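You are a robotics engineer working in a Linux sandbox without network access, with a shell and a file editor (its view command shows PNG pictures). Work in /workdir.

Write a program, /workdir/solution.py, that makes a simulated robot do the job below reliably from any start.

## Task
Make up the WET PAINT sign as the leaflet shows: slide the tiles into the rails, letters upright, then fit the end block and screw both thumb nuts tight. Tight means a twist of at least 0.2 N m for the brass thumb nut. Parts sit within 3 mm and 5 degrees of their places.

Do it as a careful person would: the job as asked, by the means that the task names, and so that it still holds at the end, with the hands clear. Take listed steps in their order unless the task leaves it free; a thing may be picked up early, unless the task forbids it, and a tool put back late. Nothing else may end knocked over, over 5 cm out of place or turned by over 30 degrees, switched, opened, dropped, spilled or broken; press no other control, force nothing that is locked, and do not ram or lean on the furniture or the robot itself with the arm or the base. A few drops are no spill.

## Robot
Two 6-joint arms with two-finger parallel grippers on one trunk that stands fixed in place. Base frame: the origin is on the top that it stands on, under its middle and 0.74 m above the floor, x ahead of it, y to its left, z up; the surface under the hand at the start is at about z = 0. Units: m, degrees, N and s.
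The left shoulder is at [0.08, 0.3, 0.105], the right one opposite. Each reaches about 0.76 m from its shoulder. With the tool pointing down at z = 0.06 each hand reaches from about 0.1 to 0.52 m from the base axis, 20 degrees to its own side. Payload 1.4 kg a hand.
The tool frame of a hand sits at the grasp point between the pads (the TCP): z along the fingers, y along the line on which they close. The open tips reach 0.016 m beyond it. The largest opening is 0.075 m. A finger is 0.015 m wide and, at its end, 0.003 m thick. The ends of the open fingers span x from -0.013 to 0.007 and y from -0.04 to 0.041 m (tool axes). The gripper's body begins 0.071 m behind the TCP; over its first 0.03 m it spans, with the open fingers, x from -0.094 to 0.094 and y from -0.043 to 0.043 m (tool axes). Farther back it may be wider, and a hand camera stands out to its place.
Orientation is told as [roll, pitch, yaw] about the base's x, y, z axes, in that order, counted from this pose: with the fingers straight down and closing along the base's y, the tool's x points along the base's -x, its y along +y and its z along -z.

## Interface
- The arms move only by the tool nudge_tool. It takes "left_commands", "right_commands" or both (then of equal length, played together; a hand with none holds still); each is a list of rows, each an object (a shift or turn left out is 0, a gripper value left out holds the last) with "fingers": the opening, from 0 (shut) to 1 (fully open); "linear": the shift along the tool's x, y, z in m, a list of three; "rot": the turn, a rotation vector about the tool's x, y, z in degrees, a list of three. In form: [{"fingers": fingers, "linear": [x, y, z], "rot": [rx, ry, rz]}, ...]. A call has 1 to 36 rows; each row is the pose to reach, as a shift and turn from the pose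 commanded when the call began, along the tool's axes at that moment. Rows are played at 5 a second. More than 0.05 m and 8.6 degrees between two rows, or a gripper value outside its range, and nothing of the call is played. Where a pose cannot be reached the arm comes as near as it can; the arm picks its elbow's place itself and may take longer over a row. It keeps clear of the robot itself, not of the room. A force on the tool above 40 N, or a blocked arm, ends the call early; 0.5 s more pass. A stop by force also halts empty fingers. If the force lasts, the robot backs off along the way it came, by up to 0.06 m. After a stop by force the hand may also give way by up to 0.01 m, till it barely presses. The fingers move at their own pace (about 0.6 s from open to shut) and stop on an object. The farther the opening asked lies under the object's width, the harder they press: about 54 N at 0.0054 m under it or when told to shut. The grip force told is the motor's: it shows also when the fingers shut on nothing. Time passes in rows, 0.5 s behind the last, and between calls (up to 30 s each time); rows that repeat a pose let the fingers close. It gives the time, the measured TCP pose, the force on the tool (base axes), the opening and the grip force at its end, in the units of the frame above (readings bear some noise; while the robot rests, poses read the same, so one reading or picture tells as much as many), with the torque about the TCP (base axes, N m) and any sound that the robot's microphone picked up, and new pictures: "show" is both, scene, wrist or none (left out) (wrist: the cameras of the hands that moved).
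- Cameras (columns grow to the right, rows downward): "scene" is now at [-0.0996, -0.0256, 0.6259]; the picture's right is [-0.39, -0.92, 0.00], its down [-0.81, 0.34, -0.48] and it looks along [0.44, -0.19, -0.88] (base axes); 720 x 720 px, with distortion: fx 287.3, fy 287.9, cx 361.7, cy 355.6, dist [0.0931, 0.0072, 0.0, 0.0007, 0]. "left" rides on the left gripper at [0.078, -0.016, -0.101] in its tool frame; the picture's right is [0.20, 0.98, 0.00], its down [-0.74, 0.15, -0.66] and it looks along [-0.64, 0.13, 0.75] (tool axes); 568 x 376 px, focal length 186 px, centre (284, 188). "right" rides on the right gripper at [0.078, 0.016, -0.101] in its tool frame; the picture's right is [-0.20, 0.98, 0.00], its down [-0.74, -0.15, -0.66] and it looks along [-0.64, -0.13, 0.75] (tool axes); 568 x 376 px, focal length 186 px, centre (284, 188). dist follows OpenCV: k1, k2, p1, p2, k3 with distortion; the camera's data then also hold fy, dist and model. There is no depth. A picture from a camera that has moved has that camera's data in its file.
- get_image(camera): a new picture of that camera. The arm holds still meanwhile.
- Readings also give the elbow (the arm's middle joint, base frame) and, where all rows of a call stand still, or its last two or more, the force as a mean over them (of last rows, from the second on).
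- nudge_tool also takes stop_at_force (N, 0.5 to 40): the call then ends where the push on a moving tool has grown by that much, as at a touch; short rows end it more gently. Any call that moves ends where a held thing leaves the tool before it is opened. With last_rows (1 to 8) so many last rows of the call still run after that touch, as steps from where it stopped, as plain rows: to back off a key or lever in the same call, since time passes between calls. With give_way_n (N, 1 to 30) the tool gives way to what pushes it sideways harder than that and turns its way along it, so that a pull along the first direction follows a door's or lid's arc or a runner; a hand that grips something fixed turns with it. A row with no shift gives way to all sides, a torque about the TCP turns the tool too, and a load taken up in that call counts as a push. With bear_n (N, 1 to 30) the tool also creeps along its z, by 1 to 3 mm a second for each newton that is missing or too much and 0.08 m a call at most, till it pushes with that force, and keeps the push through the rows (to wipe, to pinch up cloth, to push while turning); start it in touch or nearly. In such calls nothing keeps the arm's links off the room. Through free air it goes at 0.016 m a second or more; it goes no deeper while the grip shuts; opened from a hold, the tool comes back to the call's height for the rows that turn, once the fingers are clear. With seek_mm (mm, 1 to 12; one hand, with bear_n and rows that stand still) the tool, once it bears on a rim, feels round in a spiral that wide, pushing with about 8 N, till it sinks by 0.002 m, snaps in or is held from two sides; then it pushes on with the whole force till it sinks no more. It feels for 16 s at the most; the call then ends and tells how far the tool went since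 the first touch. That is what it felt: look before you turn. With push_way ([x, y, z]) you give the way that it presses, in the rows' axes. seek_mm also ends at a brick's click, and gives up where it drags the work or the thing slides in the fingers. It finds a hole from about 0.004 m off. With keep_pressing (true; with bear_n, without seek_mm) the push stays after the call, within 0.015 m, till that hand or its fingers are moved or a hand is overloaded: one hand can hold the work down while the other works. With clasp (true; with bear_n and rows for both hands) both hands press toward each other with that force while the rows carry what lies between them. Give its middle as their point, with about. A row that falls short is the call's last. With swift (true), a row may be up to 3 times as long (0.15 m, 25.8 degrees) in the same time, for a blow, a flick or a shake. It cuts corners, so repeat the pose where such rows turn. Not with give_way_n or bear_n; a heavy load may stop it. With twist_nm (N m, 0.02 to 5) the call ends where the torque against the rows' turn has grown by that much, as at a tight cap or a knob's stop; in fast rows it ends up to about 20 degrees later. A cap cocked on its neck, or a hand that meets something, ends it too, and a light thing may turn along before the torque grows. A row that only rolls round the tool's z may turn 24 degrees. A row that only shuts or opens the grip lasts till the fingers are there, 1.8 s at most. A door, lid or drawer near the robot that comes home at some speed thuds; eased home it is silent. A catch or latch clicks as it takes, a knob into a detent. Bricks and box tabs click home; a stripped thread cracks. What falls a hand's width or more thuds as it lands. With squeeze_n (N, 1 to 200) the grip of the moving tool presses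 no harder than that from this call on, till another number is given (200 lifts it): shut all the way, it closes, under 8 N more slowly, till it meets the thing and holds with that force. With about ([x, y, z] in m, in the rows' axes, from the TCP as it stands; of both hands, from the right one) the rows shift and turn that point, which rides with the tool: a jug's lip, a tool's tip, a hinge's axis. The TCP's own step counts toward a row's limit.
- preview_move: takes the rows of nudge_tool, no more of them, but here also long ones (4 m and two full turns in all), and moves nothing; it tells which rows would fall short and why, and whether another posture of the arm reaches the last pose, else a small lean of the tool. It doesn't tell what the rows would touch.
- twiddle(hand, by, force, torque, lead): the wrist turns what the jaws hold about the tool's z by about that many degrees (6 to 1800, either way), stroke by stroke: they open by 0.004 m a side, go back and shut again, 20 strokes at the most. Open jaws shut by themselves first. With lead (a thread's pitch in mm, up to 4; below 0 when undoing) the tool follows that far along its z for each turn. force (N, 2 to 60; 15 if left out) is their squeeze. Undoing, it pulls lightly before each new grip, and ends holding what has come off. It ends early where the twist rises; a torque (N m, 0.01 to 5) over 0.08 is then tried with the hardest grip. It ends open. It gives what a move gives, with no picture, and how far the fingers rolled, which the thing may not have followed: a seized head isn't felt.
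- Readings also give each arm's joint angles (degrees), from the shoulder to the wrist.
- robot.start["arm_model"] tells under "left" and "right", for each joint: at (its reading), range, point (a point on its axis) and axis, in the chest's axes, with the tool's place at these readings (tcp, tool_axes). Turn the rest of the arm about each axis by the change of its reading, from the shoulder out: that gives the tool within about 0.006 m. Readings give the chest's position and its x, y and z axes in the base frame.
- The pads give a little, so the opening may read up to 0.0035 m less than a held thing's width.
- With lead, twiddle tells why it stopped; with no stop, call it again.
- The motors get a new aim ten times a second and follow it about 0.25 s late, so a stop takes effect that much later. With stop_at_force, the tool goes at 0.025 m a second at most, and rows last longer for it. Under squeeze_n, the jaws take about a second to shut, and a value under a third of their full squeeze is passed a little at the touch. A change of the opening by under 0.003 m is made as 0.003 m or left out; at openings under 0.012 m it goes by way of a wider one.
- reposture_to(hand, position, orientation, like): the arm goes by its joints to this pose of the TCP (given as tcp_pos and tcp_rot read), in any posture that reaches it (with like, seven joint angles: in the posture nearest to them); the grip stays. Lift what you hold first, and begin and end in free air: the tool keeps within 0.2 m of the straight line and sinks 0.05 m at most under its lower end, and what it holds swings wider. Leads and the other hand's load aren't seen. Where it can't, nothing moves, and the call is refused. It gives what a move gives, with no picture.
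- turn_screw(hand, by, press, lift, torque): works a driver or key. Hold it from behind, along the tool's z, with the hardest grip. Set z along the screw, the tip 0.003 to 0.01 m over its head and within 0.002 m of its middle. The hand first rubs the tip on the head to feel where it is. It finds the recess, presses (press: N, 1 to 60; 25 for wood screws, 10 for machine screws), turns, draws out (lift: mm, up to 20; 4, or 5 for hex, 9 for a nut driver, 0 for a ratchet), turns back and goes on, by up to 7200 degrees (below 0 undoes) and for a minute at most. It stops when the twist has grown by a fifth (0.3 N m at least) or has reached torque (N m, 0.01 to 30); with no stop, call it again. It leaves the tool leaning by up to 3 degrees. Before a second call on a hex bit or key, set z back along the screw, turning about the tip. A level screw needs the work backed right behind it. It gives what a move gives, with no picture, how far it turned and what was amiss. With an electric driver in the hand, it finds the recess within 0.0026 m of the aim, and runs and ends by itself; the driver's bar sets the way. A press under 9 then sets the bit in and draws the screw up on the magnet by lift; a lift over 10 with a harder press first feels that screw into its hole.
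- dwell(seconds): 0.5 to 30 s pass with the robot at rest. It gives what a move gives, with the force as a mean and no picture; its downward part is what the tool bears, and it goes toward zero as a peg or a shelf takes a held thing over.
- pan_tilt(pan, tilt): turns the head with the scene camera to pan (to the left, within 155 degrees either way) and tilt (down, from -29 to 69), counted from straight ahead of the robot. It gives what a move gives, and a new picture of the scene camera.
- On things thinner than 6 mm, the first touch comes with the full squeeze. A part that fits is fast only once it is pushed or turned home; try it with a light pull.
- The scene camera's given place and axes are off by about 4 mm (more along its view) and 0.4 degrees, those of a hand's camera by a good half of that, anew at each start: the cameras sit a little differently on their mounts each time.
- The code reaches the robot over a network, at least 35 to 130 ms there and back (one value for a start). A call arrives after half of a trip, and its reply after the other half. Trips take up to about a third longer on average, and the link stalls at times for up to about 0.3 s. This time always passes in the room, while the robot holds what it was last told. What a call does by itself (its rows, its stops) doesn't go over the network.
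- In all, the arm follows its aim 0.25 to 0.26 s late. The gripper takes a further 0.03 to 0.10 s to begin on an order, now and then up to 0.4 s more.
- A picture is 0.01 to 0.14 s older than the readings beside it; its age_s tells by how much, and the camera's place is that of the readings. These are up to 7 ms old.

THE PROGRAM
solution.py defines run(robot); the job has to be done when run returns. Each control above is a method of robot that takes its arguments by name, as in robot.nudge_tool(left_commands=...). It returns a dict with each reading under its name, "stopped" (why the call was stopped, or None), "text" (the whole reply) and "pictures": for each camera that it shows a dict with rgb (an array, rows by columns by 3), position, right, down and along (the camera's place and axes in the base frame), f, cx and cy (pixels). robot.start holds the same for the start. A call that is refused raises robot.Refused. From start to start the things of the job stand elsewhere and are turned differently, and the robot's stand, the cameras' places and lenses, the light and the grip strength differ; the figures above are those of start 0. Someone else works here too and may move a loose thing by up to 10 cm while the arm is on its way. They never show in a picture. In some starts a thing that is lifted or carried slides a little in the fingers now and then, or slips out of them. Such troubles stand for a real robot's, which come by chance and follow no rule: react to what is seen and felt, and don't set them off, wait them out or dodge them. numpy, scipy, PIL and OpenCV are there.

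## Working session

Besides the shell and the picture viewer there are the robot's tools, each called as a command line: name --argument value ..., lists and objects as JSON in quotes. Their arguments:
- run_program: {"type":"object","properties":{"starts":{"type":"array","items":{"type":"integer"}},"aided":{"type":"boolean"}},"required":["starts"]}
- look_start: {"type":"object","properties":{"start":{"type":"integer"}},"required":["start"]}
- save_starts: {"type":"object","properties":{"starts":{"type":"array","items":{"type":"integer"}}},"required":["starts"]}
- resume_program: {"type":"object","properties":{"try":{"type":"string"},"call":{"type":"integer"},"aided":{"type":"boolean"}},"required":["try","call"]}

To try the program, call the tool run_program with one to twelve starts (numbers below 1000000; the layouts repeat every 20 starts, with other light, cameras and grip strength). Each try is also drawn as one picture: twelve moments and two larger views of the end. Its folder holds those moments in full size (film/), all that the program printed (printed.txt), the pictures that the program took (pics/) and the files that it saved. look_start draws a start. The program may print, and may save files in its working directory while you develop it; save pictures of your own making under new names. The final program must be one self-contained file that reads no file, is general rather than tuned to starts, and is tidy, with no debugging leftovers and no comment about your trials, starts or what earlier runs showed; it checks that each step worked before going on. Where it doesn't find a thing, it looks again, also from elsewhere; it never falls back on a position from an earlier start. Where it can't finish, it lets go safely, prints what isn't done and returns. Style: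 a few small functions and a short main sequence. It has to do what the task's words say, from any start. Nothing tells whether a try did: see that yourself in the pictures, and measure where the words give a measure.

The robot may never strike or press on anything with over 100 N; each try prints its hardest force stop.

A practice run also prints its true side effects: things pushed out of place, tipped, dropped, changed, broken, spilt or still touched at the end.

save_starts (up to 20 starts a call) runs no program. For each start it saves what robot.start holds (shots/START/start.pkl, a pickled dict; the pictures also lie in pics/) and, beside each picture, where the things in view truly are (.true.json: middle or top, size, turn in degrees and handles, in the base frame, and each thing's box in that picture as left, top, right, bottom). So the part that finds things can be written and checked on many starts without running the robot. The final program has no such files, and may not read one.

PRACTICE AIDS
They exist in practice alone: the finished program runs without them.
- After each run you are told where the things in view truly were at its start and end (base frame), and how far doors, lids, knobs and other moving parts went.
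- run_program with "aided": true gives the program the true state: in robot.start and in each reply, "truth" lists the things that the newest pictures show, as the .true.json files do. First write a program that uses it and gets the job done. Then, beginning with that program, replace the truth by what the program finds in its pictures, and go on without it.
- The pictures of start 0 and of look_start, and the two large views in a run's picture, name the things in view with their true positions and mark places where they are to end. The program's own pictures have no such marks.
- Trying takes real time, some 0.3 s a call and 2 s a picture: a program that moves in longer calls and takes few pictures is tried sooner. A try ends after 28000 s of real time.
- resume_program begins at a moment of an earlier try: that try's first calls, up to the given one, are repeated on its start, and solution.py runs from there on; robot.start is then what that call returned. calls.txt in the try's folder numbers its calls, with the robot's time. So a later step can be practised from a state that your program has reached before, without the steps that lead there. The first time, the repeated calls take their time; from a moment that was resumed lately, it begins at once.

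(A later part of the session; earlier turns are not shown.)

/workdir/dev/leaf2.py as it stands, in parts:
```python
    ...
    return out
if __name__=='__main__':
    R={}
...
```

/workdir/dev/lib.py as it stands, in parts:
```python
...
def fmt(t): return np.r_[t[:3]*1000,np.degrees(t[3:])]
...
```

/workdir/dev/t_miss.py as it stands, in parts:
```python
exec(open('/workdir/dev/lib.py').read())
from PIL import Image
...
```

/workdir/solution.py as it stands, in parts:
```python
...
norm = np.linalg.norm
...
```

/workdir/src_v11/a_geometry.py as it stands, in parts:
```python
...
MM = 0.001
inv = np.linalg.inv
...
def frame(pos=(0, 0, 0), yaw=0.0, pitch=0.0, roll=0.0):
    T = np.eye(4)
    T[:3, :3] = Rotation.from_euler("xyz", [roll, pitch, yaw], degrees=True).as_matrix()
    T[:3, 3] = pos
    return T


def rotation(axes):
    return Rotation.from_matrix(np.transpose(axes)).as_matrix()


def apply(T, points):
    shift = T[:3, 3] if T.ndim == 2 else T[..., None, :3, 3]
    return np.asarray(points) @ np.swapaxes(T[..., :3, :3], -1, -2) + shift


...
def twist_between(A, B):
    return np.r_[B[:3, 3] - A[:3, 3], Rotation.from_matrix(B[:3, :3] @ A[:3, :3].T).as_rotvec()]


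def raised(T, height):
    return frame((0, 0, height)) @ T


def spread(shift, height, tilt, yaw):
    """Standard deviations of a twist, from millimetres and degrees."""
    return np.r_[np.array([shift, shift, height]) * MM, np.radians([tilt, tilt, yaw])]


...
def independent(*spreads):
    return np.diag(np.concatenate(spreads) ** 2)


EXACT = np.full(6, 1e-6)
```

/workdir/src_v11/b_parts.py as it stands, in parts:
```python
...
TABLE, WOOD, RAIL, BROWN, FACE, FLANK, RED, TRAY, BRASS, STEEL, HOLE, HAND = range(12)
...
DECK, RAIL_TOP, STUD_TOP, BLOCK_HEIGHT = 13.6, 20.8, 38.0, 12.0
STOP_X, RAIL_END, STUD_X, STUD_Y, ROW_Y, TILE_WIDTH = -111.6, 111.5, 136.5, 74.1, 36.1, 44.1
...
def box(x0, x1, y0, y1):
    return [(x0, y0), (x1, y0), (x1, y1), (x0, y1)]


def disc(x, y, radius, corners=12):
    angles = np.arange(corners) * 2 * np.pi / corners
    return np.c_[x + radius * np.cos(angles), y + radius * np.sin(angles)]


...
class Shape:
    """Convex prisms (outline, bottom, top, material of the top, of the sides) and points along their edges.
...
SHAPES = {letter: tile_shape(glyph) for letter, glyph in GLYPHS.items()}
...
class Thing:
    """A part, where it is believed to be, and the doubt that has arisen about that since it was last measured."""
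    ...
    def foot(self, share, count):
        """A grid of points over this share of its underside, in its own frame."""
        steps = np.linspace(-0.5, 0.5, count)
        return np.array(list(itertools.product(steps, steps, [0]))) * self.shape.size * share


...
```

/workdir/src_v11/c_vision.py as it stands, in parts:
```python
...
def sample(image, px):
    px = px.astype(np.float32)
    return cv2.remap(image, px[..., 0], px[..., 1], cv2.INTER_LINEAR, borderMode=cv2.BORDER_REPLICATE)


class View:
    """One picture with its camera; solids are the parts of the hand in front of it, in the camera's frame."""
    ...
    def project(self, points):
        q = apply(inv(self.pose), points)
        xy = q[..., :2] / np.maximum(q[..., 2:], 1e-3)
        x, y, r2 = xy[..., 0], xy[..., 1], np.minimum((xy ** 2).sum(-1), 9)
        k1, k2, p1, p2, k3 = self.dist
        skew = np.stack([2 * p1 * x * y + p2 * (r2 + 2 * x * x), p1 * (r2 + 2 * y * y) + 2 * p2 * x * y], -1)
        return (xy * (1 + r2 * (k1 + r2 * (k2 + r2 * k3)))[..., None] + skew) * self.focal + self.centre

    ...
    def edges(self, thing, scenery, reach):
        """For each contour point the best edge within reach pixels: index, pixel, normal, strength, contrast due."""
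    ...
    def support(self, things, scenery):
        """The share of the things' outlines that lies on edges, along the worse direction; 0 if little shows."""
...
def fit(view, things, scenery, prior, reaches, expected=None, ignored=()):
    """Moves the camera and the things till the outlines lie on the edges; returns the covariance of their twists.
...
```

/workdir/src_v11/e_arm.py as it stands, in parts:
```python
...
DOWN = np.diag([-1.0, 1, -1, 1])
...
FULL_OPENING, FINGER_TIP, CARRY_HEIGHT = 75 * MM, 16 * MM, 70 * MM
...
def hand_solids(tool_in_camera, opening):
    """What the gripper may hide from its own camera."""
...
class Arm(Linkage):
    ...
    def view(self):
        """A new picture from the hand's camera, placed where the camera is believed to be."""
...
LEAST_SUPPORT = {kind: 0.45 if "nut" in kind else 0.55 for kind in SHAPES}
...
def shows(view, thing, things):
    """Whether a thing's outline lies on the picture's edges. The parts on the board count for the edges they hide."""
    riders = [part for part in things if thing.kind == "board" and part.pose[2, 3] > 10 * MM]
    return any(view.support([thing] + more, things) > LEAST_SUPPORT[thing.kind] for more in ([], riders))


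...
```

View /workdir/tmp/v.png

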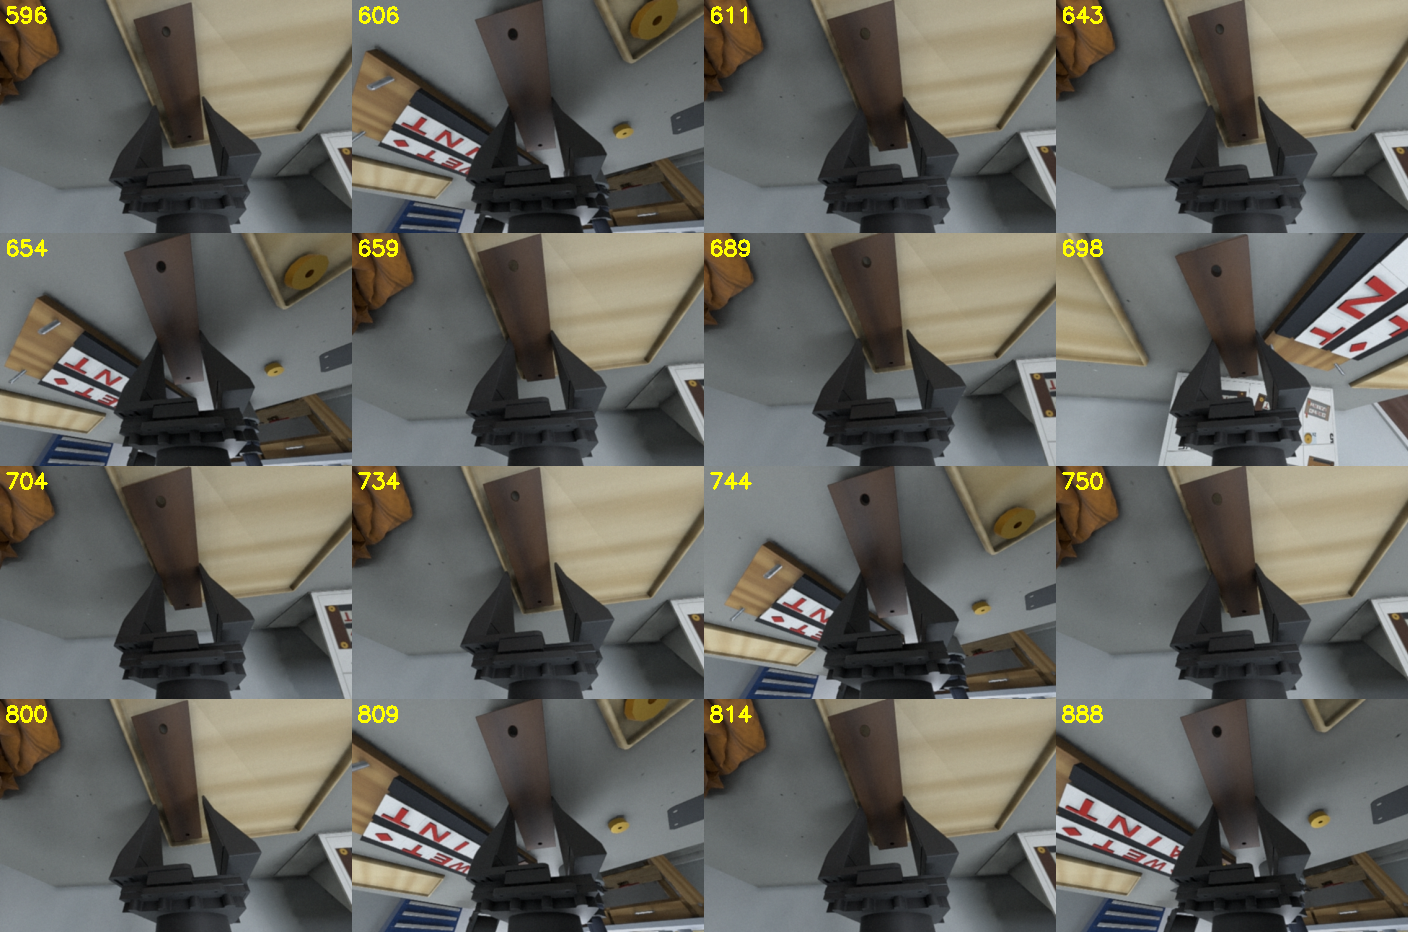

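```bash
cd /workdir && cat src/c_vision.py; grep -n "LEAST_SUPPORT" src/*.py | cut -c1-200; cat dev/lib.py | head -50; grep -n "block" src/b_parts.py | cut -c1-200
```

```text
# ---------------------------------------------------------------- measuring in a picture

def features(rgb):
    """Brightness and two colour ratios, so that steps between materials hardly depend on the light."""
    g = np.log(np.asarray(rgb, np.float32) + 25)
    return np.stack([0.5 * g.mean(-1), g[..., 0] - g[..., 1], g[..., 1] - g[..., 2]], -1)


def sample(image, px):
    px = px.astype(np.float32)
    return cv2.remap(image, px[..., 0], px[..., 1], cv2.INTER_LINEAR, borderMode=cv2.BORDER_REPLICATE)


class View:
    """One picture with its camera; solids are the parts of the hand in front of it, in the camera's frame."""

    def __init__(self, picture):
        self.rgb = picture["rgb"].astype(np.float32)
        self.feat = features(cv2.GaussianBlur(self.rgb, (0, 0), 0.6))
        self.pose = frame(picture["position"])
        self.pose[:3, :3] = rotation([picture["right"], picture["down"], picture["along"]])
        self.focal = np.array([picture["f"], picture.get("fy", picture["f"])])
        self.centre = np.array([picture["cx"], picture["cy"]]) - 0.5
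        self.dist = picture.get("dist", np.zeros(5))
        self.solids, self.colours = [], COLOURS.copy()

    def project(self, points):
        q = apply(inv(self.pose), points)
        xy = q[..., :2] / np.maximum(q[..., 2:], 1e-3)
        x, y, r2 = xy[..., 0], xy[..., 1], np.minimum((xy ** 2).sum(-1), 9)
        k1, k2, p1, p2, k3 = self.dist
        skew = np.stack([2 * p1 * x * y + p2 * (r2 + 2 * x * x), p1 * (r2 + 2 * y * y) + 2 * p2 * x * y], -1)
        return (xy * (1 + r2 * (k1 + r2 * (k2 + r2 * k3)))[..., None] + skew) * self.focal + self.centre

    def inside(self, px, margin=3):
        return ((px > margin) & (px < np.array(self.rgb.shape[1::-1]) - 1 - margin)).all(-1)

    def heed_glare(self, nut):
        """Takes the colour of brass from this nut's top, if that mirrors a lamp."""
        top = apply(raised(nut.pose, nut.shape.size[2]), nut.foot(0.6, 6))
        colour = np.median(sample(self.rgb, self.project(top[None]))[0], axis=0)
        if colour[:2].min() > 200:
            self.colours[BRASS] = colour

    def contour(self, thing, scenery):
        """The thing's edge points that show here: their indices, normals and the colour step across them."""
        points = apply(thing.pose, thing.shape.points)
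        index = np.flatnonzero(self.inside(self.project(points)))
        points, tangents = points[index], thing.shape.tangents[index] @ thing.pose[:3, :3].T
        rays = points - self.pose[:3, 3]
        across = np.cross(rays, tangents)
        sine = norm(across, axis=1) / norm(rays, axis=1)
        across /= np.maximum(sine, 1e-6)[:, None] * self.focal[0]
        targets = np.vstack([points + k * across for k in (-1.2, -0.05, 0.05, 1.2)])
        bodies = [(t.pose, t.shape.solids) for t in scenery] + [(self.pose, self.solids)]
        stuff, depth = (a.reshape(4, -1) for a in cast(self.pose[:3, 3], targets, bodies))
        step = features(self.colours[stuff[3]]) - features(self.colours[stuff[0]])
        good = (stuff[0] == stuff[1]) & (stuff[2] == stuff[3]) & (stuff != HAND).all(0) & (sine > 0.25)
        good &= (abs(depth[1:3].min(0) - 1) * norm(rays, axis=1) < 2 * MM) & (norm(step, axis=1) > 0.1)
        along = self.project(points[good] + 1e-5 * tangents[good]) - self.project(points[good])
        return index[good], np.c_[-along[:, 1], along[:, 0]] / norm(along, axis=1, keepdims=True), step[good]

    def edges(self, thing, scenery, reach):
        """For each contour point the best edge within reach pixels: index, pixel, normal, strength, contrast due."""
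        index, normals, step = self.contour(thing, scenery)
        if len(index) == 0:
            return index, normals, normals, np.zeros(0), np.zeros(0)
        px, rows = self.project(apply(thing.pose, thing.shape.points[index])), np.arange(len(index))
        s = np.arange(-reach - 2, reach + 2.01, 0.5)
        grid, aside = px[:, None] + s[None, :, None] * normals[:, None], 0.8 * normals[:, None, ::-1] * [1, -1]
        feat, rgb = (sum(sample(image, grid + k * aside) for k in (-1, 0, 1)) / 3 for image in (self.feat, self.rgb))
        s, change, size = s[2:-2], feat[:, 4:] - feat[:, :-4], norm(step, axis=1, keepdims=True)
        match = np.einsum("nsc,nc->ns", change, step / size)
        score = match * np.maximum(match, 0) / (norm(change, axis=2) + 1e-6) / size
        best = (np.minimum(score, 0.6 + 0.3 * score) * np.exp(-0.4 * (s / reach) ** 2))[:, 2:-2].argmax(1) + 2
        change = rgb[:, 3:-1] - rgb[:, 1:-3]
        slope = np.einsum("nsc,nc->ns", change, change[rows, best])
        peak = np.clip(best + slope[rows[:, None], best[:, None] + np.arange(-2, 3)].argmax(1) - 2, 1, len(s) - 2)
        a, b, c = (slope[rows, peak + k] for k in (-1, 0, 1))
        offset = s[peak] + 0.5 * np.clip(0.5 * (a - c) / np.minimum(a - 2 * b + c, -1e-6), -1, 1)
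        return index, px + offset[:, None] * normals, normals, score[rows, best], size[:, 0]

    def support(self, things, scenery):
        """The share of the things' outlines that lies on edges, along the worse direction; 0 if little shows."""
        marks = [np.zeros((3, 0))]
        for thing in things:
            index, target, normals, strength, contrast = self.edges(thing, scenery, 2)
            miss = ((target - self.project(apply(thing.pose, thing.shape.points[index]))) * normals).sum(1)
            marks.append([(abs(miss) < 1.2) & (strength > 0.15), abs(thing.shape.tangents[index, 0]), contrast])
        met, along_x, contrast = np.hstack(marks)
        groups = [group for group in (along_x < 0.8, along_x > 0.6) if group.sum() >= 25] + [along_x >= 0]
        weights = np.minimum(contrast, 0.7) ** 2
        return min(np.average(met[k], weights=weights[k]) for k in groups) if len(met) >= 15 else 0


def misses(view, thing, found, scale):
    """Weighted distances from a thing's outline to the edges found, and their slopes by camera and thing twist."""
    index, target, normals, strength, _ = found
    points = apply(thing.pose, thing.shape.points[index])
    px = view.project(points)
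    miss = ((target - px) * normals).sum(1)
    slope = np.stack([((view.project(points + 1e-6 * e) - px) * normals).sum(1) for e in np.eye(3)], 1) / 1e-6
    by_camera, by_thing = (np.c_[slope, np.cross(points - T[:3, 3], slope)] for T in (view.pose, thing.pose))
    weight = np.clip(strength / 0.3, 0, 1) / (1 + (miss / scale) ** 2) / max(scale, 0.7)
    return weight * miss, weight[:, None] * np.c_[-by_camera, by_thing]


def fit(view, things, scenery, prior, reaches, expected=None, ignored=()):
    """Moves the camera and the things till the outlines lie on the edges; returns the covariance of their twists.

    prior is that covariance beforehand, the camera's first, about the expected poses (else the present ones).
    """
    movers, known = [view] + things, inv(prior)
    expected = expected or [mover.pose for mover in movers]
    for reach in reaches:
        found = {thing: view.edges(thing, scenery, reach) for thing in things if thing not in ignored}
        for scale in (reach / 2, reach / 4, max(reach / 6, 0.4)):
            H, g = known.copy(), known @ np.concatenate([twist_between(m.pose, T) for m, T in zip(movers, expected)])
            for thing in found:
                miss, J = misses(view, thing, found[thing], scale)
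                rows = np.r_[:6, 6 * movers.index(thing) + np.arange(6)]
                H[np.ix_(rows, rows)] += J.T @ J
                g[rows] += J.T @ miss
            for mover, twist in zip(movers, np.linalg.solve(H, g).reshape(-1, 6)):
                mover.pose = nudged(mover.pose, twist)
    return inv(H)


def line_up(view, things, cov):
    """Tries many camera poses within the covariance, and takes the one that lays the outlines nearest to edges."""
    marks = [np.zeros((0, 9))]
    for thing in things:
        index, normals, step = view.contour(thing, things)
        wanted = normals[:, :, None] * (step / (step ** 2).sum(1, keepdims=True))[:, None]
        marks.append(np.c_[apply(thing.pose, thing.shape.points[index]), wanted.reshape(-1, 6)])
    marks = np.vstack(marks)
    marks = marks[::len(marks) // 300 + 1]
    best, random = np.zeros((1, 6)), np.random.default_rng(0)
    for blur, share, count in ((4, 1.5, 5000), (2.5, 0.4, 60), (1.8, 0.15, 40)):
        soft = cv2.GaussianBlur(view.feat, (0, 0), blur) * blur / 2.8
        slopes = np.dstack([cv2.Sobel(soft, -1, 1, 0), cv2.Sobel(soft, -1, 0, 1)])
        twists = np.vstack(best[:, None] + share * random.multivariate_normal(np.zeros(6), cov, (len(best), count)))
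        turns = Rotation.from_rotvec(twists[:, 3:]).as_matrix() @ view.pose[:3, :3]
        q = (marks[:, :3] - view.pose[:3, 3] - twists[:, None, :3]) @ turns
        px = q[..., :2] / q[..., 2:] * view.focal + view.centre
        at = np.clip(px.round().astype(int), 0, np.array(view.rgb.shape[1::-1]) - 1)
        match = np.clip(np.einsum("rnc,nc->rn", slopes[at[..., 1], at[..., 0]], marks[:, 3:]), -0.2, 0.6)
        best = twists[np.argsort(-(match * view.inside(px)).sum(1))[:40]]
    view.pose = nudged(view.pose, best[0])


src/e_arm.py:330:LEAST_SUPPORT = {kind: 0.45 if "nut" in kind else 0.55 for kind in SHAPES}
src/e_arm.py:331:LEAST_SUPPORT.update(board=0.36, block=0.4, back=0.4, blank=0.3, I=0.42)
src/e_arm.py:338:    return any(view.support([thing] + more, things) > LEAST_SUPPORT[thing.kind] for more in ([], riders))
src/g_steps.py:86:            if view.support([part], scenery + [part]) > LEAST_SUPPORT[part.kind]:
import sys,pickle,glob,time,json
exec(''.join(open('/workdir/src/'+f).read() for f in ('a_geometry.py','b_parts.py','c_vision.py','d_find.py','e_arm.py')))
np.set_printoptions(precision=1,suppress=True,linewidth=200)
def fmt(t): return np.r_[t[:3]*1000,np.degrees(t[3:])]
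def kind(n): return 'board' if 'board' in n else 'tray' if 'tray' in n else 'block' if n=='end block' else 'nut' if 'nut' in n else ('*' if 'diamond' in n else n.split()[1].upper()) if 'tile' in n else None
def true_things(truth):
    out={}
    for x in truth:
        k=kind(x['name'])
        if k: t=Thing(k,frame((*x['centre'][:2],x['foot_top_z'][0]),x['yaw'])); t.doubt=level(.4,.3); out[k,tuple(x['centre'])]=t
    return list(out.values())
9:STOCK = list(ROWS[0][0] + ROWS[1][0]) + ["block", "nut", "nut", "back"]
13:SYMMETRY = {"back": 180, "*": 180, "I": 180, "N": 180, "block": 180, "nut": 1}
111:SHAPES["block"] = Shape([(box(-24.2, 24.2, -88, 88), 0, BLOCK_HEIGHT, BROWN, BROWN)]
```

```bash
cd /workdir && sed -n '/    def view/,/^$/p;/    def carry/,/^$/p' src/e_arm.py; ls dev | tr '\n' ' '; cat runs/091_start1009/pics/606_right.json | head -c 900; grep -h "held" runs/0[6-8]*/out.txt | grep -c .; grep -l "block sits badly" runs/*/printed.txt runs/*/out.txt 2>/dev/null
```

```text
    def carry(self):
        self.pose = self.truly(self.joints)
        if self.held:
            self.held.pose = self.pose @ inv(self.grip)

    def view(self):
        """A new picture from the hand's camera, placed where the camera is believed to be."""
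        view = View(self.robot.get_image(camera=self.hand)["pictures"][self.hand])
        if self.opening > FULL_OPENING - 0.3 * MM:
            self.find_lens(view)
        view.mount, self.rest = inv(self.read) @ view.pose @ self.lens, np.zeros(6)
        self.carry()
        view.pose, view.solids = self.pose @ view.mount, hand_solids(inv(view.mount), self.opening)
        return view

D.pkl D2.pkl armfit.py ba.py bias.py d.txt data.py feel.py fric.py fric2.py geom.py heldstat.py kin.py leaf2.py leaf3.py leaf4.py leaf_fit.py lib.py mk_syn.py rect.py t1.py t_back.py t_blk.py t_block.py t_calls.py t_cam.py t_cand.py t_col.py t_crop.py t_ekf.py t_end.py t_find.py t_finger.py t_glare.py t_ik.py t_leaf.py t_leaf2.py t_leaf3.py t_lens.py t_lens2.py t_lies.py t_miss.py t_model.py t_model2.py t_nut.py t_nut2.py t_onboard.py t_path.py t_plan.py t_reg.py t_rim.py t_rough.py t_rough2.py t_screw.py t_screw2.py t_shade.py t_stand.py vis.py {"position": [0.3371, -0.1144, 0.1419], "right": [-0.6844, -0.7291, 0.0045], "down": [-0.5457, 0.5164, 0.6599], "along": [-0.4835, 0.4492, -0.7513], "f": 185.9, "cx": 284.0, "cy": 188.0, "age_s": 0.033}2923
runs/091_start1009/printed.txt
```

```bash
cd /workdir && cat > dev/t_sheen.py <<'EOF'
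import sys; sys.path.insert(0,'/workdir/dev')
from lib import *
exec(open('/workdir/src/f_plan.py').read())
def load(run,n):
    f=glob.glob(f'/workdir/runs/{run}/pics/{n}_*.png')[0]; d=json.load(open(f[:-3]+'json')); d['rgb']=cv2.imread(f)[:,:,::-1]; return d,('right' in f)
def overlay(view,things,scenery,sc=2):
    im=cv2.resize(view.rgb[:,:,::-1].astype(np.uint8),None,fx=sc,fy=sc,interpolation=cv2.INTER_CUBIC)
    for t in things:
        idx,tg,n,st,_=view.edges(t,scenery,2); px=view.project(apply(t.pose,t.shape.points[idx])); off=((tg-px)*n).sum(1)
        for p,o,s in zip(px,off,st):
            x,y=((p+.5)*sc-.5).round().astype(int); im[y:y+2,x:x+2]=(0,255,0) if abs(o)<1.2 and s>.15 else (255,0,255)
    return im
def trial(run,n,prep=None,shift=(0,0,0)):
    d,right=load(run,n); s=1 if right else -1
    mount=frame((.078,.016*s,-.101)); mount[:3,:3]=rotation([[-.2*s,.98,0],[-.74,-.15*s,-.66],[-.64,-.13*s,.75]])
    best=None
    for lean in (0,8,-8,16,-16):
        v=View(d); tool=v.pose@inv(mount); v.solids=hand_solids(inv(mount),.0475)
        grip=frame((0,0,5.5*MM),90,lean)@frame((0,0,FINGER_TIP))@DOWN
        b=Thing('block',tool@inv(grip))
        if abs(b.pose[2,2])<np.cos(np.radians(7)): continue
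        b.pose=b.pose@frame(np.array(shift)*MM); p0=b.pose; out=[]
        if prep: prep(v,b)
        for doubt,reaches in ((2,(5,3,2,2)),(6,(14,10,7,5,3,2,2))):
            b.pose=p0; fit(v,[b],[b],independent(EXACT,doubt*spread(1,1,1,1)),reaches); out.append((v.support([b],[b]),fmt(twist_between(p0,b.pose))))
            if out[-1][0]>.4: break
        print(n,'lean',lean,*['%.2f %s'%o for o in out])
        if best is None or out[-1][0]>best[0]: best=out[-1][0],overlay(v,[b],[b])
    return best[1]
if __name__=='__main__':
    ims=[trial('091_start1009',n)[:560,300:850] for n in (606,654,698,744,809,888)]
    cv2.imwrite('/workdir/tmp/v.png',np.vstack([np.hstack(ims[:3]),np.hstack(ims[3:])]))
EOF
python3 dev/t_sheen.py; sed -n 108,114p src/b_parts.py; python3 - <<'EOF'
import cv2
im=cv2.imread('/workdir/runs/091_start1009/pics/606_right.png')[:,:,::-1]
for y in (30,90,140,200,230): print(y,[tuple(int(v) for v in im[y,x]) for x in (180,230,260,300,340)])
EOF
```

```text
606 lean 0 0.07 [-1.  -1.5 -1.2 -0.5 -1.   0.3] 0.20 [-5.  -0.6  2.7  1.  -1.1  0.5]
654 lean 0 0.07 [-1.  -2.1 -0.7 -0.6 -1.7 -0.2] 0.24 [-5.  -0.6  1.8  1.4 -0.6  0.5]
698 lean -8 0.57 [ 1.3  4.4  2.3  0.1 -0.3  0.5]
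744 lean 0 0.08 [-1.1 -2.1  0.2 -0.5 -1.6 -0.1] 0.21 [-4.8 -0.6  2.4  1.6 -0.7  0.5]
809 lean 0 0.19 [-3.5 -1.7  1.8  0.6  0.1  0.5] 0.32 [-4.3 -1.1  1.6  1.  -0.5  0.4]
888 lean 0 0.38 [-3.3 -2.   1.2  0.7  0.3  0.6] 0.54 [-4.6 -1.1  0.9  0.5 -0.   0.5]

SHAPES = {letter: tile_shape(glyph) for letter, glyph in GLYPHS.items()}
SHAPES["board"], SHAPES["fingers"], SHAPES["blank"] = board_shape(), fingers_shape(), tile_shape([])
SHAPES["block"] = Shape([(box(-24.2, 24.2, -88, 88), 0, BLOCK_HEIGHT, BROWN, BROWN)]
                        + [(disc(0, s * STUD_Y, 3.5), BLOCK_HEIGHT, BLOCK_HEIGHT + 0.05, HOLE, HOLE) for s in (-1, 1)])
SHAPES["back"] = Shape([(box(-22.1, 22.1, -24.1, 24.1), 2.3, 9.5, FLANK, FLANK),
                        (box(-22.1, 22.1, -29.1, 29.1), 9.5, 12.9, FACE, FLANK)], 2.5)
30 [(114, 122, 123), (73, 68, 68), (81, 73, 68), (73, 62, 57), (90, 96, 94)]
90 [(121, 127, 128), (82, 73, 71), (73, 69, 69), (71, 60, 55), (72, 74, 77)]
140 [(113, 118, 120), (87, 89, 90), (54, 49, 50), (54, 45, 41), (62, 62, 62)]
200 [(39, 44, 50), (75, 80, 80), (18, 18, 18), (51, 50, 50), (32, 34, 32)]
230 [(186, 194, 199), (32, 35, 35), (21, 21, 21), (83, 81, 82), (29, 28, 28)]
```

View /workdir/tmp/v.png

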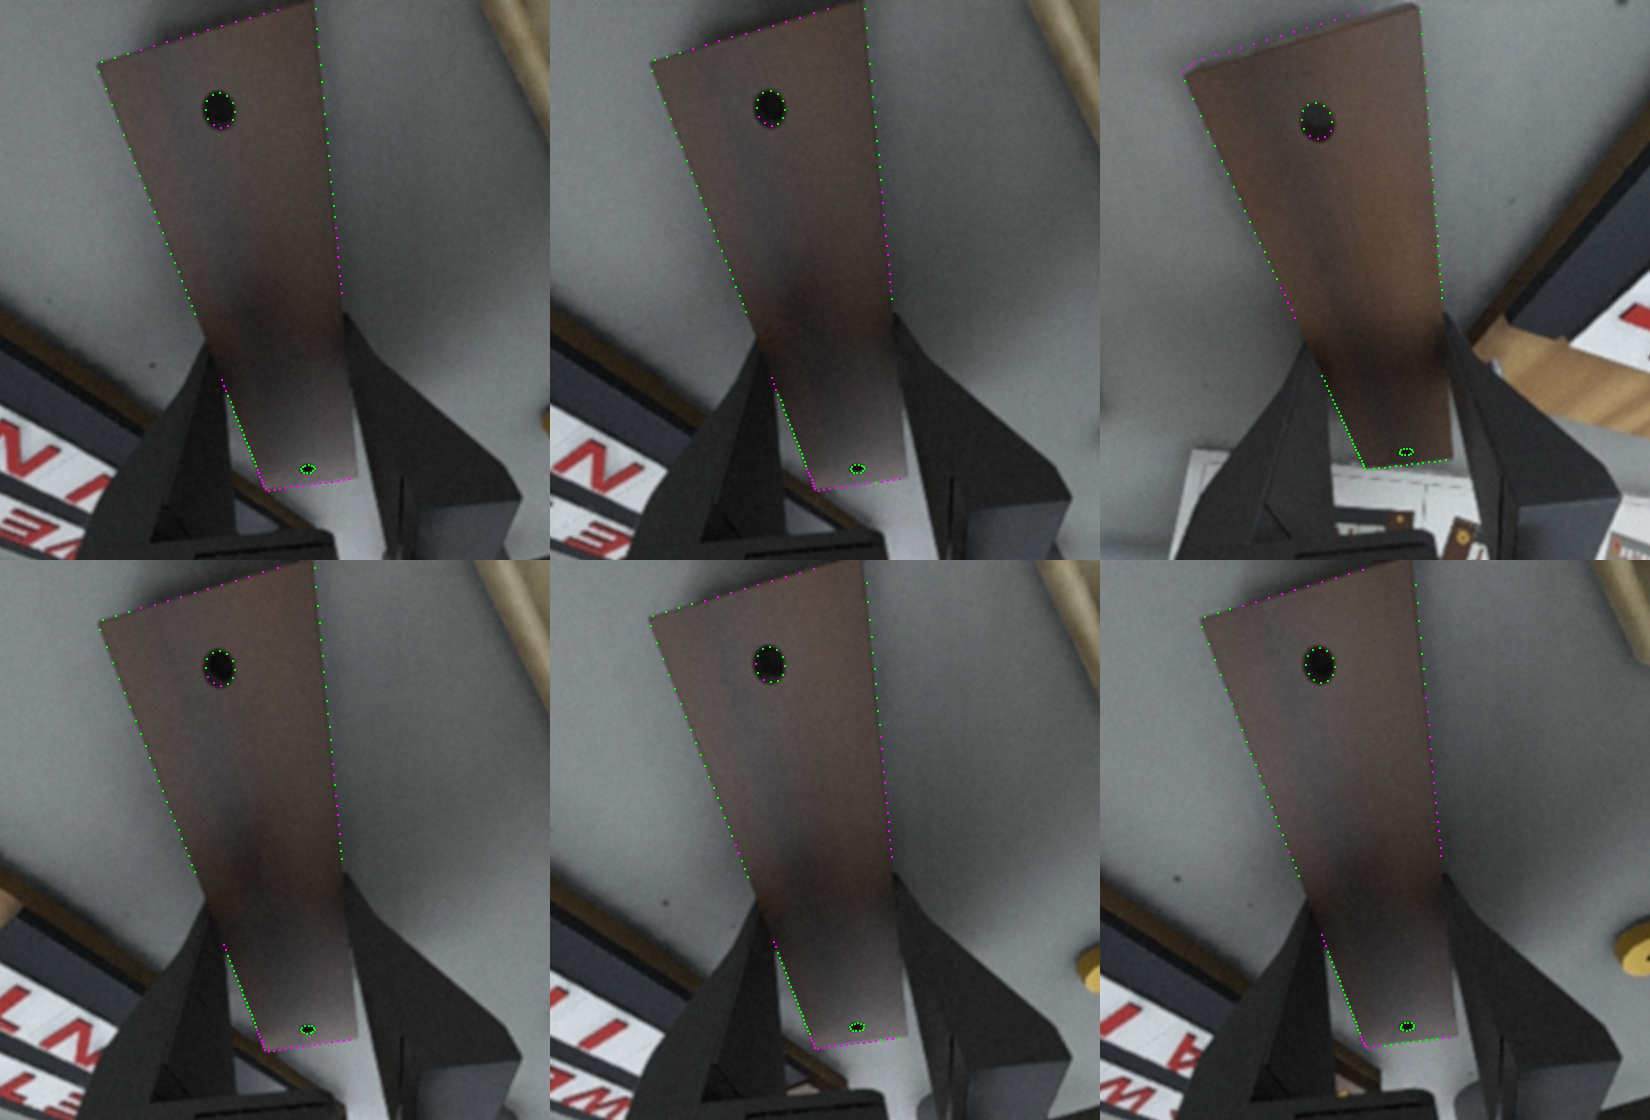

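```bash
cd /workdir && cat > dev/t_sheen2.py <<'EOF'
import sys; sys.path.insert(0,'/workdir/dev')
from t_sheen import *
def top_colour(v,t):
    top = apply(raised(t.pose, t.shape.size[2]), t.foot(0.6, 6))
    return np.median(sample(v.rgb, v.project(top[None]))[0], axis=0)
def setup(run,n,lean=0):
    d,right=load(run,n); s=1 if right else -1
    mount=frame((.078,.016*s,-.101)); mount[:3,:3]=rotation([[-.2*s,.98,0],[-.74,-.15*s,-.66],[-.64,-.13*s,.75]])
    v=View(d); tool=v.pose@inv(mount); v.solids=hand_solids(inv(mount),.0475)
    b=Thing('block',tool@inv(frame((0,0,5.5*MM),90,lean)@frame((0,0,FINGER_TIP))@DOWN))
    fit(v,[b],[b],independent(EXACT,6*spread(1,1,1,1)),(14,10,7,5,3,2,2)); return v,b
def parts(v,b):
    index,target,normals,strength,contrast=v.edges(b,[b],2)
    miss=((target-v.project(apply(b.pose,b.shape.points[index])))*normals).sum(1); met=(abs(miss)<1.2)&(strength>.15)
    P=b.shape.points[index]; hole=(abs(P[:,0])<.005)&(abs(P[:,1])<.08)
    return 'all %.2f holes %.2f'%(np.average(met,weights=np.minimum(contrast,.7)**2),met[hole].mean() if hole.any() else -1)
for n in (606,654,744,809,888):
    v,b=setup('091_start1009',n); true=b.pose
    print(n,'plain %.2f'%v.support([b],[b]),parts(v,b),top_colour(v,b))
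    for dy in (0,4,-4,10,-10,20,-20):
        b.pose=true@frame((1*MM,dy*MM,0)); v.colours[BROWN]=top_colour(v,b)
        fit(v,[b],[b],independent(EXACT,6*spread(1,1,1,1)),(14,10,7,5,3,2,2))
        print('   dy',dy,'sheen %.2f'%v.support([b],[b]),parts(v,b),fmt(twist_between(np.eye(4),inv(true)@b.pose)))
EOF
python3 dev/t_sheen2.py
```

```text
606 plain 0.20 all 0.58 holes 0.88 [53.1 48.8 46.2]
   dy 0 sheen 0.43 all 0.56 holes 0.92 [ 0.  0. -0. -0. -0. -0.]
   dy 4 sheen 0.40 all 0.54 holes 0.83 [ 0.   0.  -0.   0.  -0.1 -0. ]
   dy -4 sheen 0.43 all 0.55 holes 0.88 [ 0.   0.  -0.   0.  -0.1 -0. ]
   dy 10 sheen 0.13 all 0.38 holes 0.50 [ 1.7 11.7 -4.3 -3.  -3.7 -0.8]
   dy -10 sheen 0.35 all 0.54 holes 0.54 [-0.4 -3.5  1.1  0.8  0.3  0.3]
   dy 20 sheen 0.09 all 0.36 holes 0.50 [ 1.7 12.5 -4.4 -3.4 -3.1 -0.9]
   dy -20 sheen 0.19 all 0.47 holes 0.11 [ -0.6 -16.6   1.6   1.3   1.4   0.4]
654 plain 0.24 all 0.57 holes 0.88 [51.9 46.7 45.2]
   dy 0 sheen 0.39 all 0.50 holes 0.83 [ 0.   0.  -0.   0.  -0.2 -0. ]
   dy 4 sheen 0.38 all 0.50 holes 0.83 [ 0.   0.  -0.   0.  -0.2 -0. ]
   dy -4 sheen 0.40 all 0.51 holes 0.83 [ 0.   0.  -0.  -0.  -0.1 -0. ]
   dy 10 sheen 0.16 all 0.38 holes 0.50 [ 1.5 10.7 -3.9 -3.  -3.  -0.8]
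   dy -10 sheen 0.30 all 0.48 holes 0.54 [-0.4 -3.   0.9  0.5  1.7  0.2]
   dy 20 sheen 0.09 all 0.34 holes 0.42 [ 1.6 12.3 -4.5 -3.5 -2.3 -1. ]
   dy -20 sheen 0.19 all 0.47 holes 0.11 [ -0.4 -16.6   1.4   1.5  -0.    0.5]
744 plain 0.21 all 0.60 holes 0.88 [52.7 47.6 45.6]
   dy 0 sheen 0.31 all 0.51 holes 0.88 [-0.  0.  0.  0.  0. -0.]
   dy 4 sheen 0.31 all 0.50 holes 0.88 [-0.  0.  0.  0.  0. -0.]
   dy -4 sheen 0.32 all 0.47 holes 0.88 [-0.  0.  0.  0.  0. -0.]
   dy 10 sheen 0.11 all 0.38 holes 0.46 [ 1.4 10.6 -3.7 -2.8 -2.8 -0.8]
   dy -10 sheen 0.23 all 0.52 holes 0.58 [-0.3 -2.8  0.9  0.6  1.   0.2]
   dy 20 sheen 0.07 all 0.31 holes 0.42 [ 1.7 13.7 -4.8 -3.9 -2.7 -1.1]
   dy -20 sheen 0.19 all 0.53 holes 0.11 [ -0.6 -16.6   1.7   1.5   1.5   0.5]
809 plain 0.32 all 0.59 holes 0.92 [59.8 57.  53. ]
   dy 0 sheen 0.58 all 0.58 holes 0.96 [-0.   0.   0.  -0.1  0.4 -0. ]
   dy 4 sheen 0.55 all 0.55 holes 1.00 [-0.   0.   0.  -0.1  0.4 -0. ]
   dy -4 sheen 0.59 all 0.59 holes 0.96 [-0.   0.   0.  -0.1  0.5 -0. ]
   dy 10 sheen 0.41 all 0.43 holes 0.29 [ 1.2 11.6 -3.7 -2.8  0.2 -0.9]
   dy -10 sheen 0.47 all 0.53 holes 0.62 [-0.2 -1.6  0.5  0.4  0.7  0.1]
   dy 20 sheen 0.41 all 0.43 holes 0.29 [ 1.2 11.6 -3.7 -2.8  0.3 -0.9]
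   dy -20 sheen 0.19 all 0.45 holes 0.11 [ -0.5 -16.7   1.5   1.7   0.3   0.5]
888 plain 0.54 all 0.64 holes 1.00 [58.  53.1 51.2]
   dy 0 sheen 0.54 all 0.55 holes 0.96 [-0.1  0.   0.1 -0.1  0.3 -0. ]
   dy 4 sheen 0.54 all 0.55 holes 0.96 [-0.1  0.   0.1 -0.1  0.4 -0. ]
   dy -4 sheen 0.54 all 0.56 holes 0.96 [-0.1  0.   0.1 -0.1  0.4 -0. ]
   dy 10 sheen 0.45 all 0.47 holes 0.29 [ 1.3 11.5 -3.7 -2.6 -0.1 -0.9]
   dy -10 sheen 0.51 all 0.51 holes 0.46 [-0.5 -3.9  1.2  1.   1.   0.3]
   dy 20 sheen 0.44 all 0.46 holes 0.29 [ 1.3 11.5 -3.8 -2.6 -0.  -0.9]
   dy -20 sheen 0.19 all 0.40 holes 0.11 [ -0.5 -16.6   1.5   1.6   0.1   0.5]
```

```bash
cd /workdir && sed -n 326,342p src/e_arm.py; grep -n "SHAPES" src/[c-g]*.py | cut -c1-160; grep -n "setbacks" src/[e-g]*.py | grep -v "def " | cut -c1-170; sed -n '/^class Shape/,/^def /p' src/*.py | head -50
```

```text
# ---------------------------------------------------------------- learning from the hand cameras

LEAST_SUPPORT = {kind: 0.45 if "nut" in kind else 0.55 for kind in SHAPES}
LEAST_SUPPORT.update(board=0.36, block=0.4, back=0.4, blank=0.3, I=0.42)
JITTER, DRIFT = spread(1.2, 1, 0.25, 0.25), spread(0.3, 0.05, 0.03, 0.15)


def shows(view, thing, things):
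    """Whether a thing's outline lies on the picture's edges. The parts on the board count for the edges they hide."""
    riders = [part for part in things if thing.kind == "board" and part.pose[2, 3] > 10 * MM]
    return any(view.support([thing] + more, things) > LEAST_SUPPORT[thing.kind] for more in ([], riders))


def match_view(view, things, wanted, prior, effort):
    """Fits camera and things to a picture; returns whether the wanted thing (or any) shows, and the covariance."""
src/d_find.py:17:    shape, weights = shape or SHAPES[kind], np.float32([0.4 if kind == "nut" else 1, 1, 1])
src/e_arm.py:330:LEAST_SUPPORT = {kind: 0.45 if "nut" in kind else 0.55 for kind in SHAPES}
src/f_plan.py:19:    return np.random.default_rng(setbacks).random(shape) * 2 * setbacks
src/f_plan.py:81:    Also returns the index of that place or the pose of that spot. After setbacks the choice varies.
src/f_plan.py:89:    if setbacks or (take + put).min() > 2:
src/f_plan.py:98:    costs += chance((2, 1, len(grips)), setbacks) + chance((len(sites), 1), setbacks) / 3
src/f_plan.py:99:    arm, site, grip = easiest(arms, costs, sites, grips, width, source, openings, (6 - setbacks) * MM)
src/g_steps.py:16:        self.belief, self.setbacks = Belief(self.arms), 0
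src/g_steps.py:22:        reply = self.robot.pan_tilt(pan=(0, -20, 20)[self.setbacks % 3], tilt=62)
src/g_steps.py:34:            swing = min(arm.inward * np.degrees(np.arctan2(y, x)), 45) - 3 * self.setbacks
src/g_steps.py:59:                arm.travel(arm.around(swing - 9 * self.setbacks, SWING_RADIUS, 0.15, roll), opening=FULL_OPENING)
src/g_steps.py:130:        if self.setbacks and part.kind in STOCK:
src/g_steps.py:134:            arm, grip, opening, goal = plan_move(self.arms, self.bench.things, part, goals, self.setbacks)
src/g_steps.py:164:        arm, grip, _, _ = plan_move(self.arms, self.bench.things, part, self.bench.board.pose @ places, self.setbacks)
src/g_steps.py:184:        costs += chance(costs.shape, self.setbacks) + [less + 3 * (turn == 90) for less, turn in choices]
src/g_steps.py:209:        """Frees the hands and finds everything anew; after several setbacks it also measures the arms again."""
src/g_steps.py:211:        if self.setbacks == 4:
src/g_steps.py:218:        for self.setbacks in range(7):
src/g_steps.py:220:                if self.setbacks:
src/g_steps.py:436:        costs += chance(costs.shape, self.setbacks) + [[[arm.parked]] for arm in self.arms]
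src/g_steps.py:437:        arm, site, grip = easiest(self.arms, costs, sites, grips, NUT_OPENING, margin=(12 - self.setbacks) * MM)
class Shape:
    """Convex prisms (outline, bottom, top, material of the top, of the sides) and points along their edges.

    A prism that tapers has two outlines. lying is the pose of the prisms, if they do not stand as given.
    """

    def __init__(self, prisms, step=3.0, lying=np.eye(4)):
        self.prisms, self.solids, points, tangents = prisms, [], [], []
        for outline, z0, z1, top, side in prisms:
            rings = np.broadcast_to(outline, (2, *np.shape(outline)[-2:]))
            low, high = (apply(lying, np.c_[ring, np.full(len(ring), z)] * MM) for ring, z in zip(rings, (z0, z1)))
            self.solids.append((hull_planes(np.vstack([low, high])), top, side))
            edges = list(zip(high, np.roll(high, 1, 0)))
            edges += list(zip(low, np.roll(low, 1, 0))) if z1 - z0 > 0.5 else []
            edges += list(zip(low, high)) if z1 - z0 > 3 else []
            for a, b in edges:
                count = max(1, int(norm(b - a) / MM / step))
                points += [a + (b - a) * (k + 0.5) / count for k in range(count)]
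                tangents += [(b - a) / norm(b - a)] * count
        self.points, self.tangents = np.array(points), np.array(tangents)
        self.size = np.r_[2 * abs(self.points[:, :2]).max(0), self.points[:, 2].max()]


def board_shape():
```

```bash
cd /workdir && python3 - <<'EOF'
def sub(p,old,new):
    s=open(p).read(); assert s.count(old)==1,(p,old); open(p,'w').write(s.replace(old,new))
sub('src/b_parts.py','''SHAPES["block"] = Shape([(box(-24.2, 24.2, -88, 88), 0, BLOCK_HEIGHT, BROWN, BROWN)]
                        + [(disc(0, s * STUD_Y, 3.5), BLOCK_HEIGHT, BLOCK_HEIGHT + 0.05, HOLE, HOLE) for s in (-1, 1)])
''','''SHAPES["holes"] = Shape([(disc(0, s * STUD_Y, 3.5), BLOCK_HEIGHT, BLOCK_HEIGHT + 0.05, HOLE, HOLE) for s in (-1, 1)])
SHAPES["block"] = Shape([(box(-24.2, 24.2, -88, 88), 0, BLOCK_HEIGHT, BROWN, BROWN)] + SHAPES["holes"].prisms)
''')
sub('src/e_arm.py','block=0.4, back=0.4','block=0.4, holes=0.72, back=0.4')
sub('src/e_arm.py','''    """Whether a thing's outline lies on the picture's edges. The parts on the board count for the edges they hide."""
''','''    """Whether a thing's outline lies on the picture's edges.

    The parts on the board count for the edges they hide. The block's ends may be lost in glare; its holes will do.
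    """
    if thing.kind == "block" and shows(view, Thing("holes", thing.pose), things):
        return True
''')
sub('src/g_steps.py','if view.support([part], scenery + [part]) > LEAST_SUPPORT[part.kind]:','if shows(view, part, scenery + [part]):')
sub('src/g_steps.py','for self.setbacks in range(7):','for self.setbacks in (*range(7), *range(1, 7)):')
EOF
cat > dev/t_sheen3.py <<'EOF'
import sys; sys.path.insert(0,'/workdir/dev')
from t_sheen import *
exec(open('/workdir/dev/t_sheen2.py').read().split('for n in (606')[0].split('from t_sheen import *')[1])
for n in (606,654,744,809,888):
    v,b=setup('091_start1009',n); true=b.pose; out=[]
    for dy in (0,4,-4,10,-10,20,-20):
        b.pose=true@frame((1*MM,dy*MM,0))
        fit(v,[b],[b],independent(EXACT,6*spread(1,1,1,1)),(14,10,7,5,3,2,2))
        out.append('%s/%.2f/%.1fmm'%(int(shows(v,b,[b])),v.support([Thing('holes',b.pose)],[b]),norm((inv(true)@b.pose)[:3,3])*1000))
    print(n,*out)
EOF
python3 dev/t_sheen3.py; grep -n "shows(" src/[c-g]*.py | cut -c1-150; ./mk.sh; awk 'length>120' solution.py | wc -l; cp solution.py tmp/final_v12.py
```

```text
606 1/0.88/0.0mm 1/0.92/0.0mm 1/0.88/0.0mm 0/0.50/11.5mm 0/0.54/3.6mm 0/0.50/13.4mm 0/0.11/16.7mm
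654 1/0.83/0.0mm 1/0.83/0.1mm 1/0.83/0.0mm 0/0.50/11.5mm 0/0.54/3.4mm 0/0.38/14.2mm 0/0.11/16.7mm
744 1/0.88/0.0mm 1/0.88/0.1mm 1/0.88/0.0mm 0/0.50/11.3mm 0/0.62/3.1mm 0/0.42/14.8mm 0/0.11/16.7mm
809 1/0.83/0.0mm 1/0.83/0.0mm 1/0.83/0.0mm 0/0.50/11.2mm 1/0.75/0.9mm 0/0.50/12.5mm 0/0.11/16.7mm
888 1/1.00/0.0mm 1/1.00/0.0mm 1/1.00/0.0mm 0/0.46/11.2mm 0/0.62/1.6mm 0/0.46/12.2mm 0/0.11/16.7mm
src/e_arm.py:335:def shows(view, thing, things):
src/e_arm.py:340:    if thing.kind == "block" and shows(view, Thing("holes", thing.pose), things):
src/e_arm.py:355:    unseen = [thing for thing in things if not shows(view, thing, things)]
src/g_steps.py:86:            if shows(view, part, scenery + [part]):
1670 solution.py
0
```

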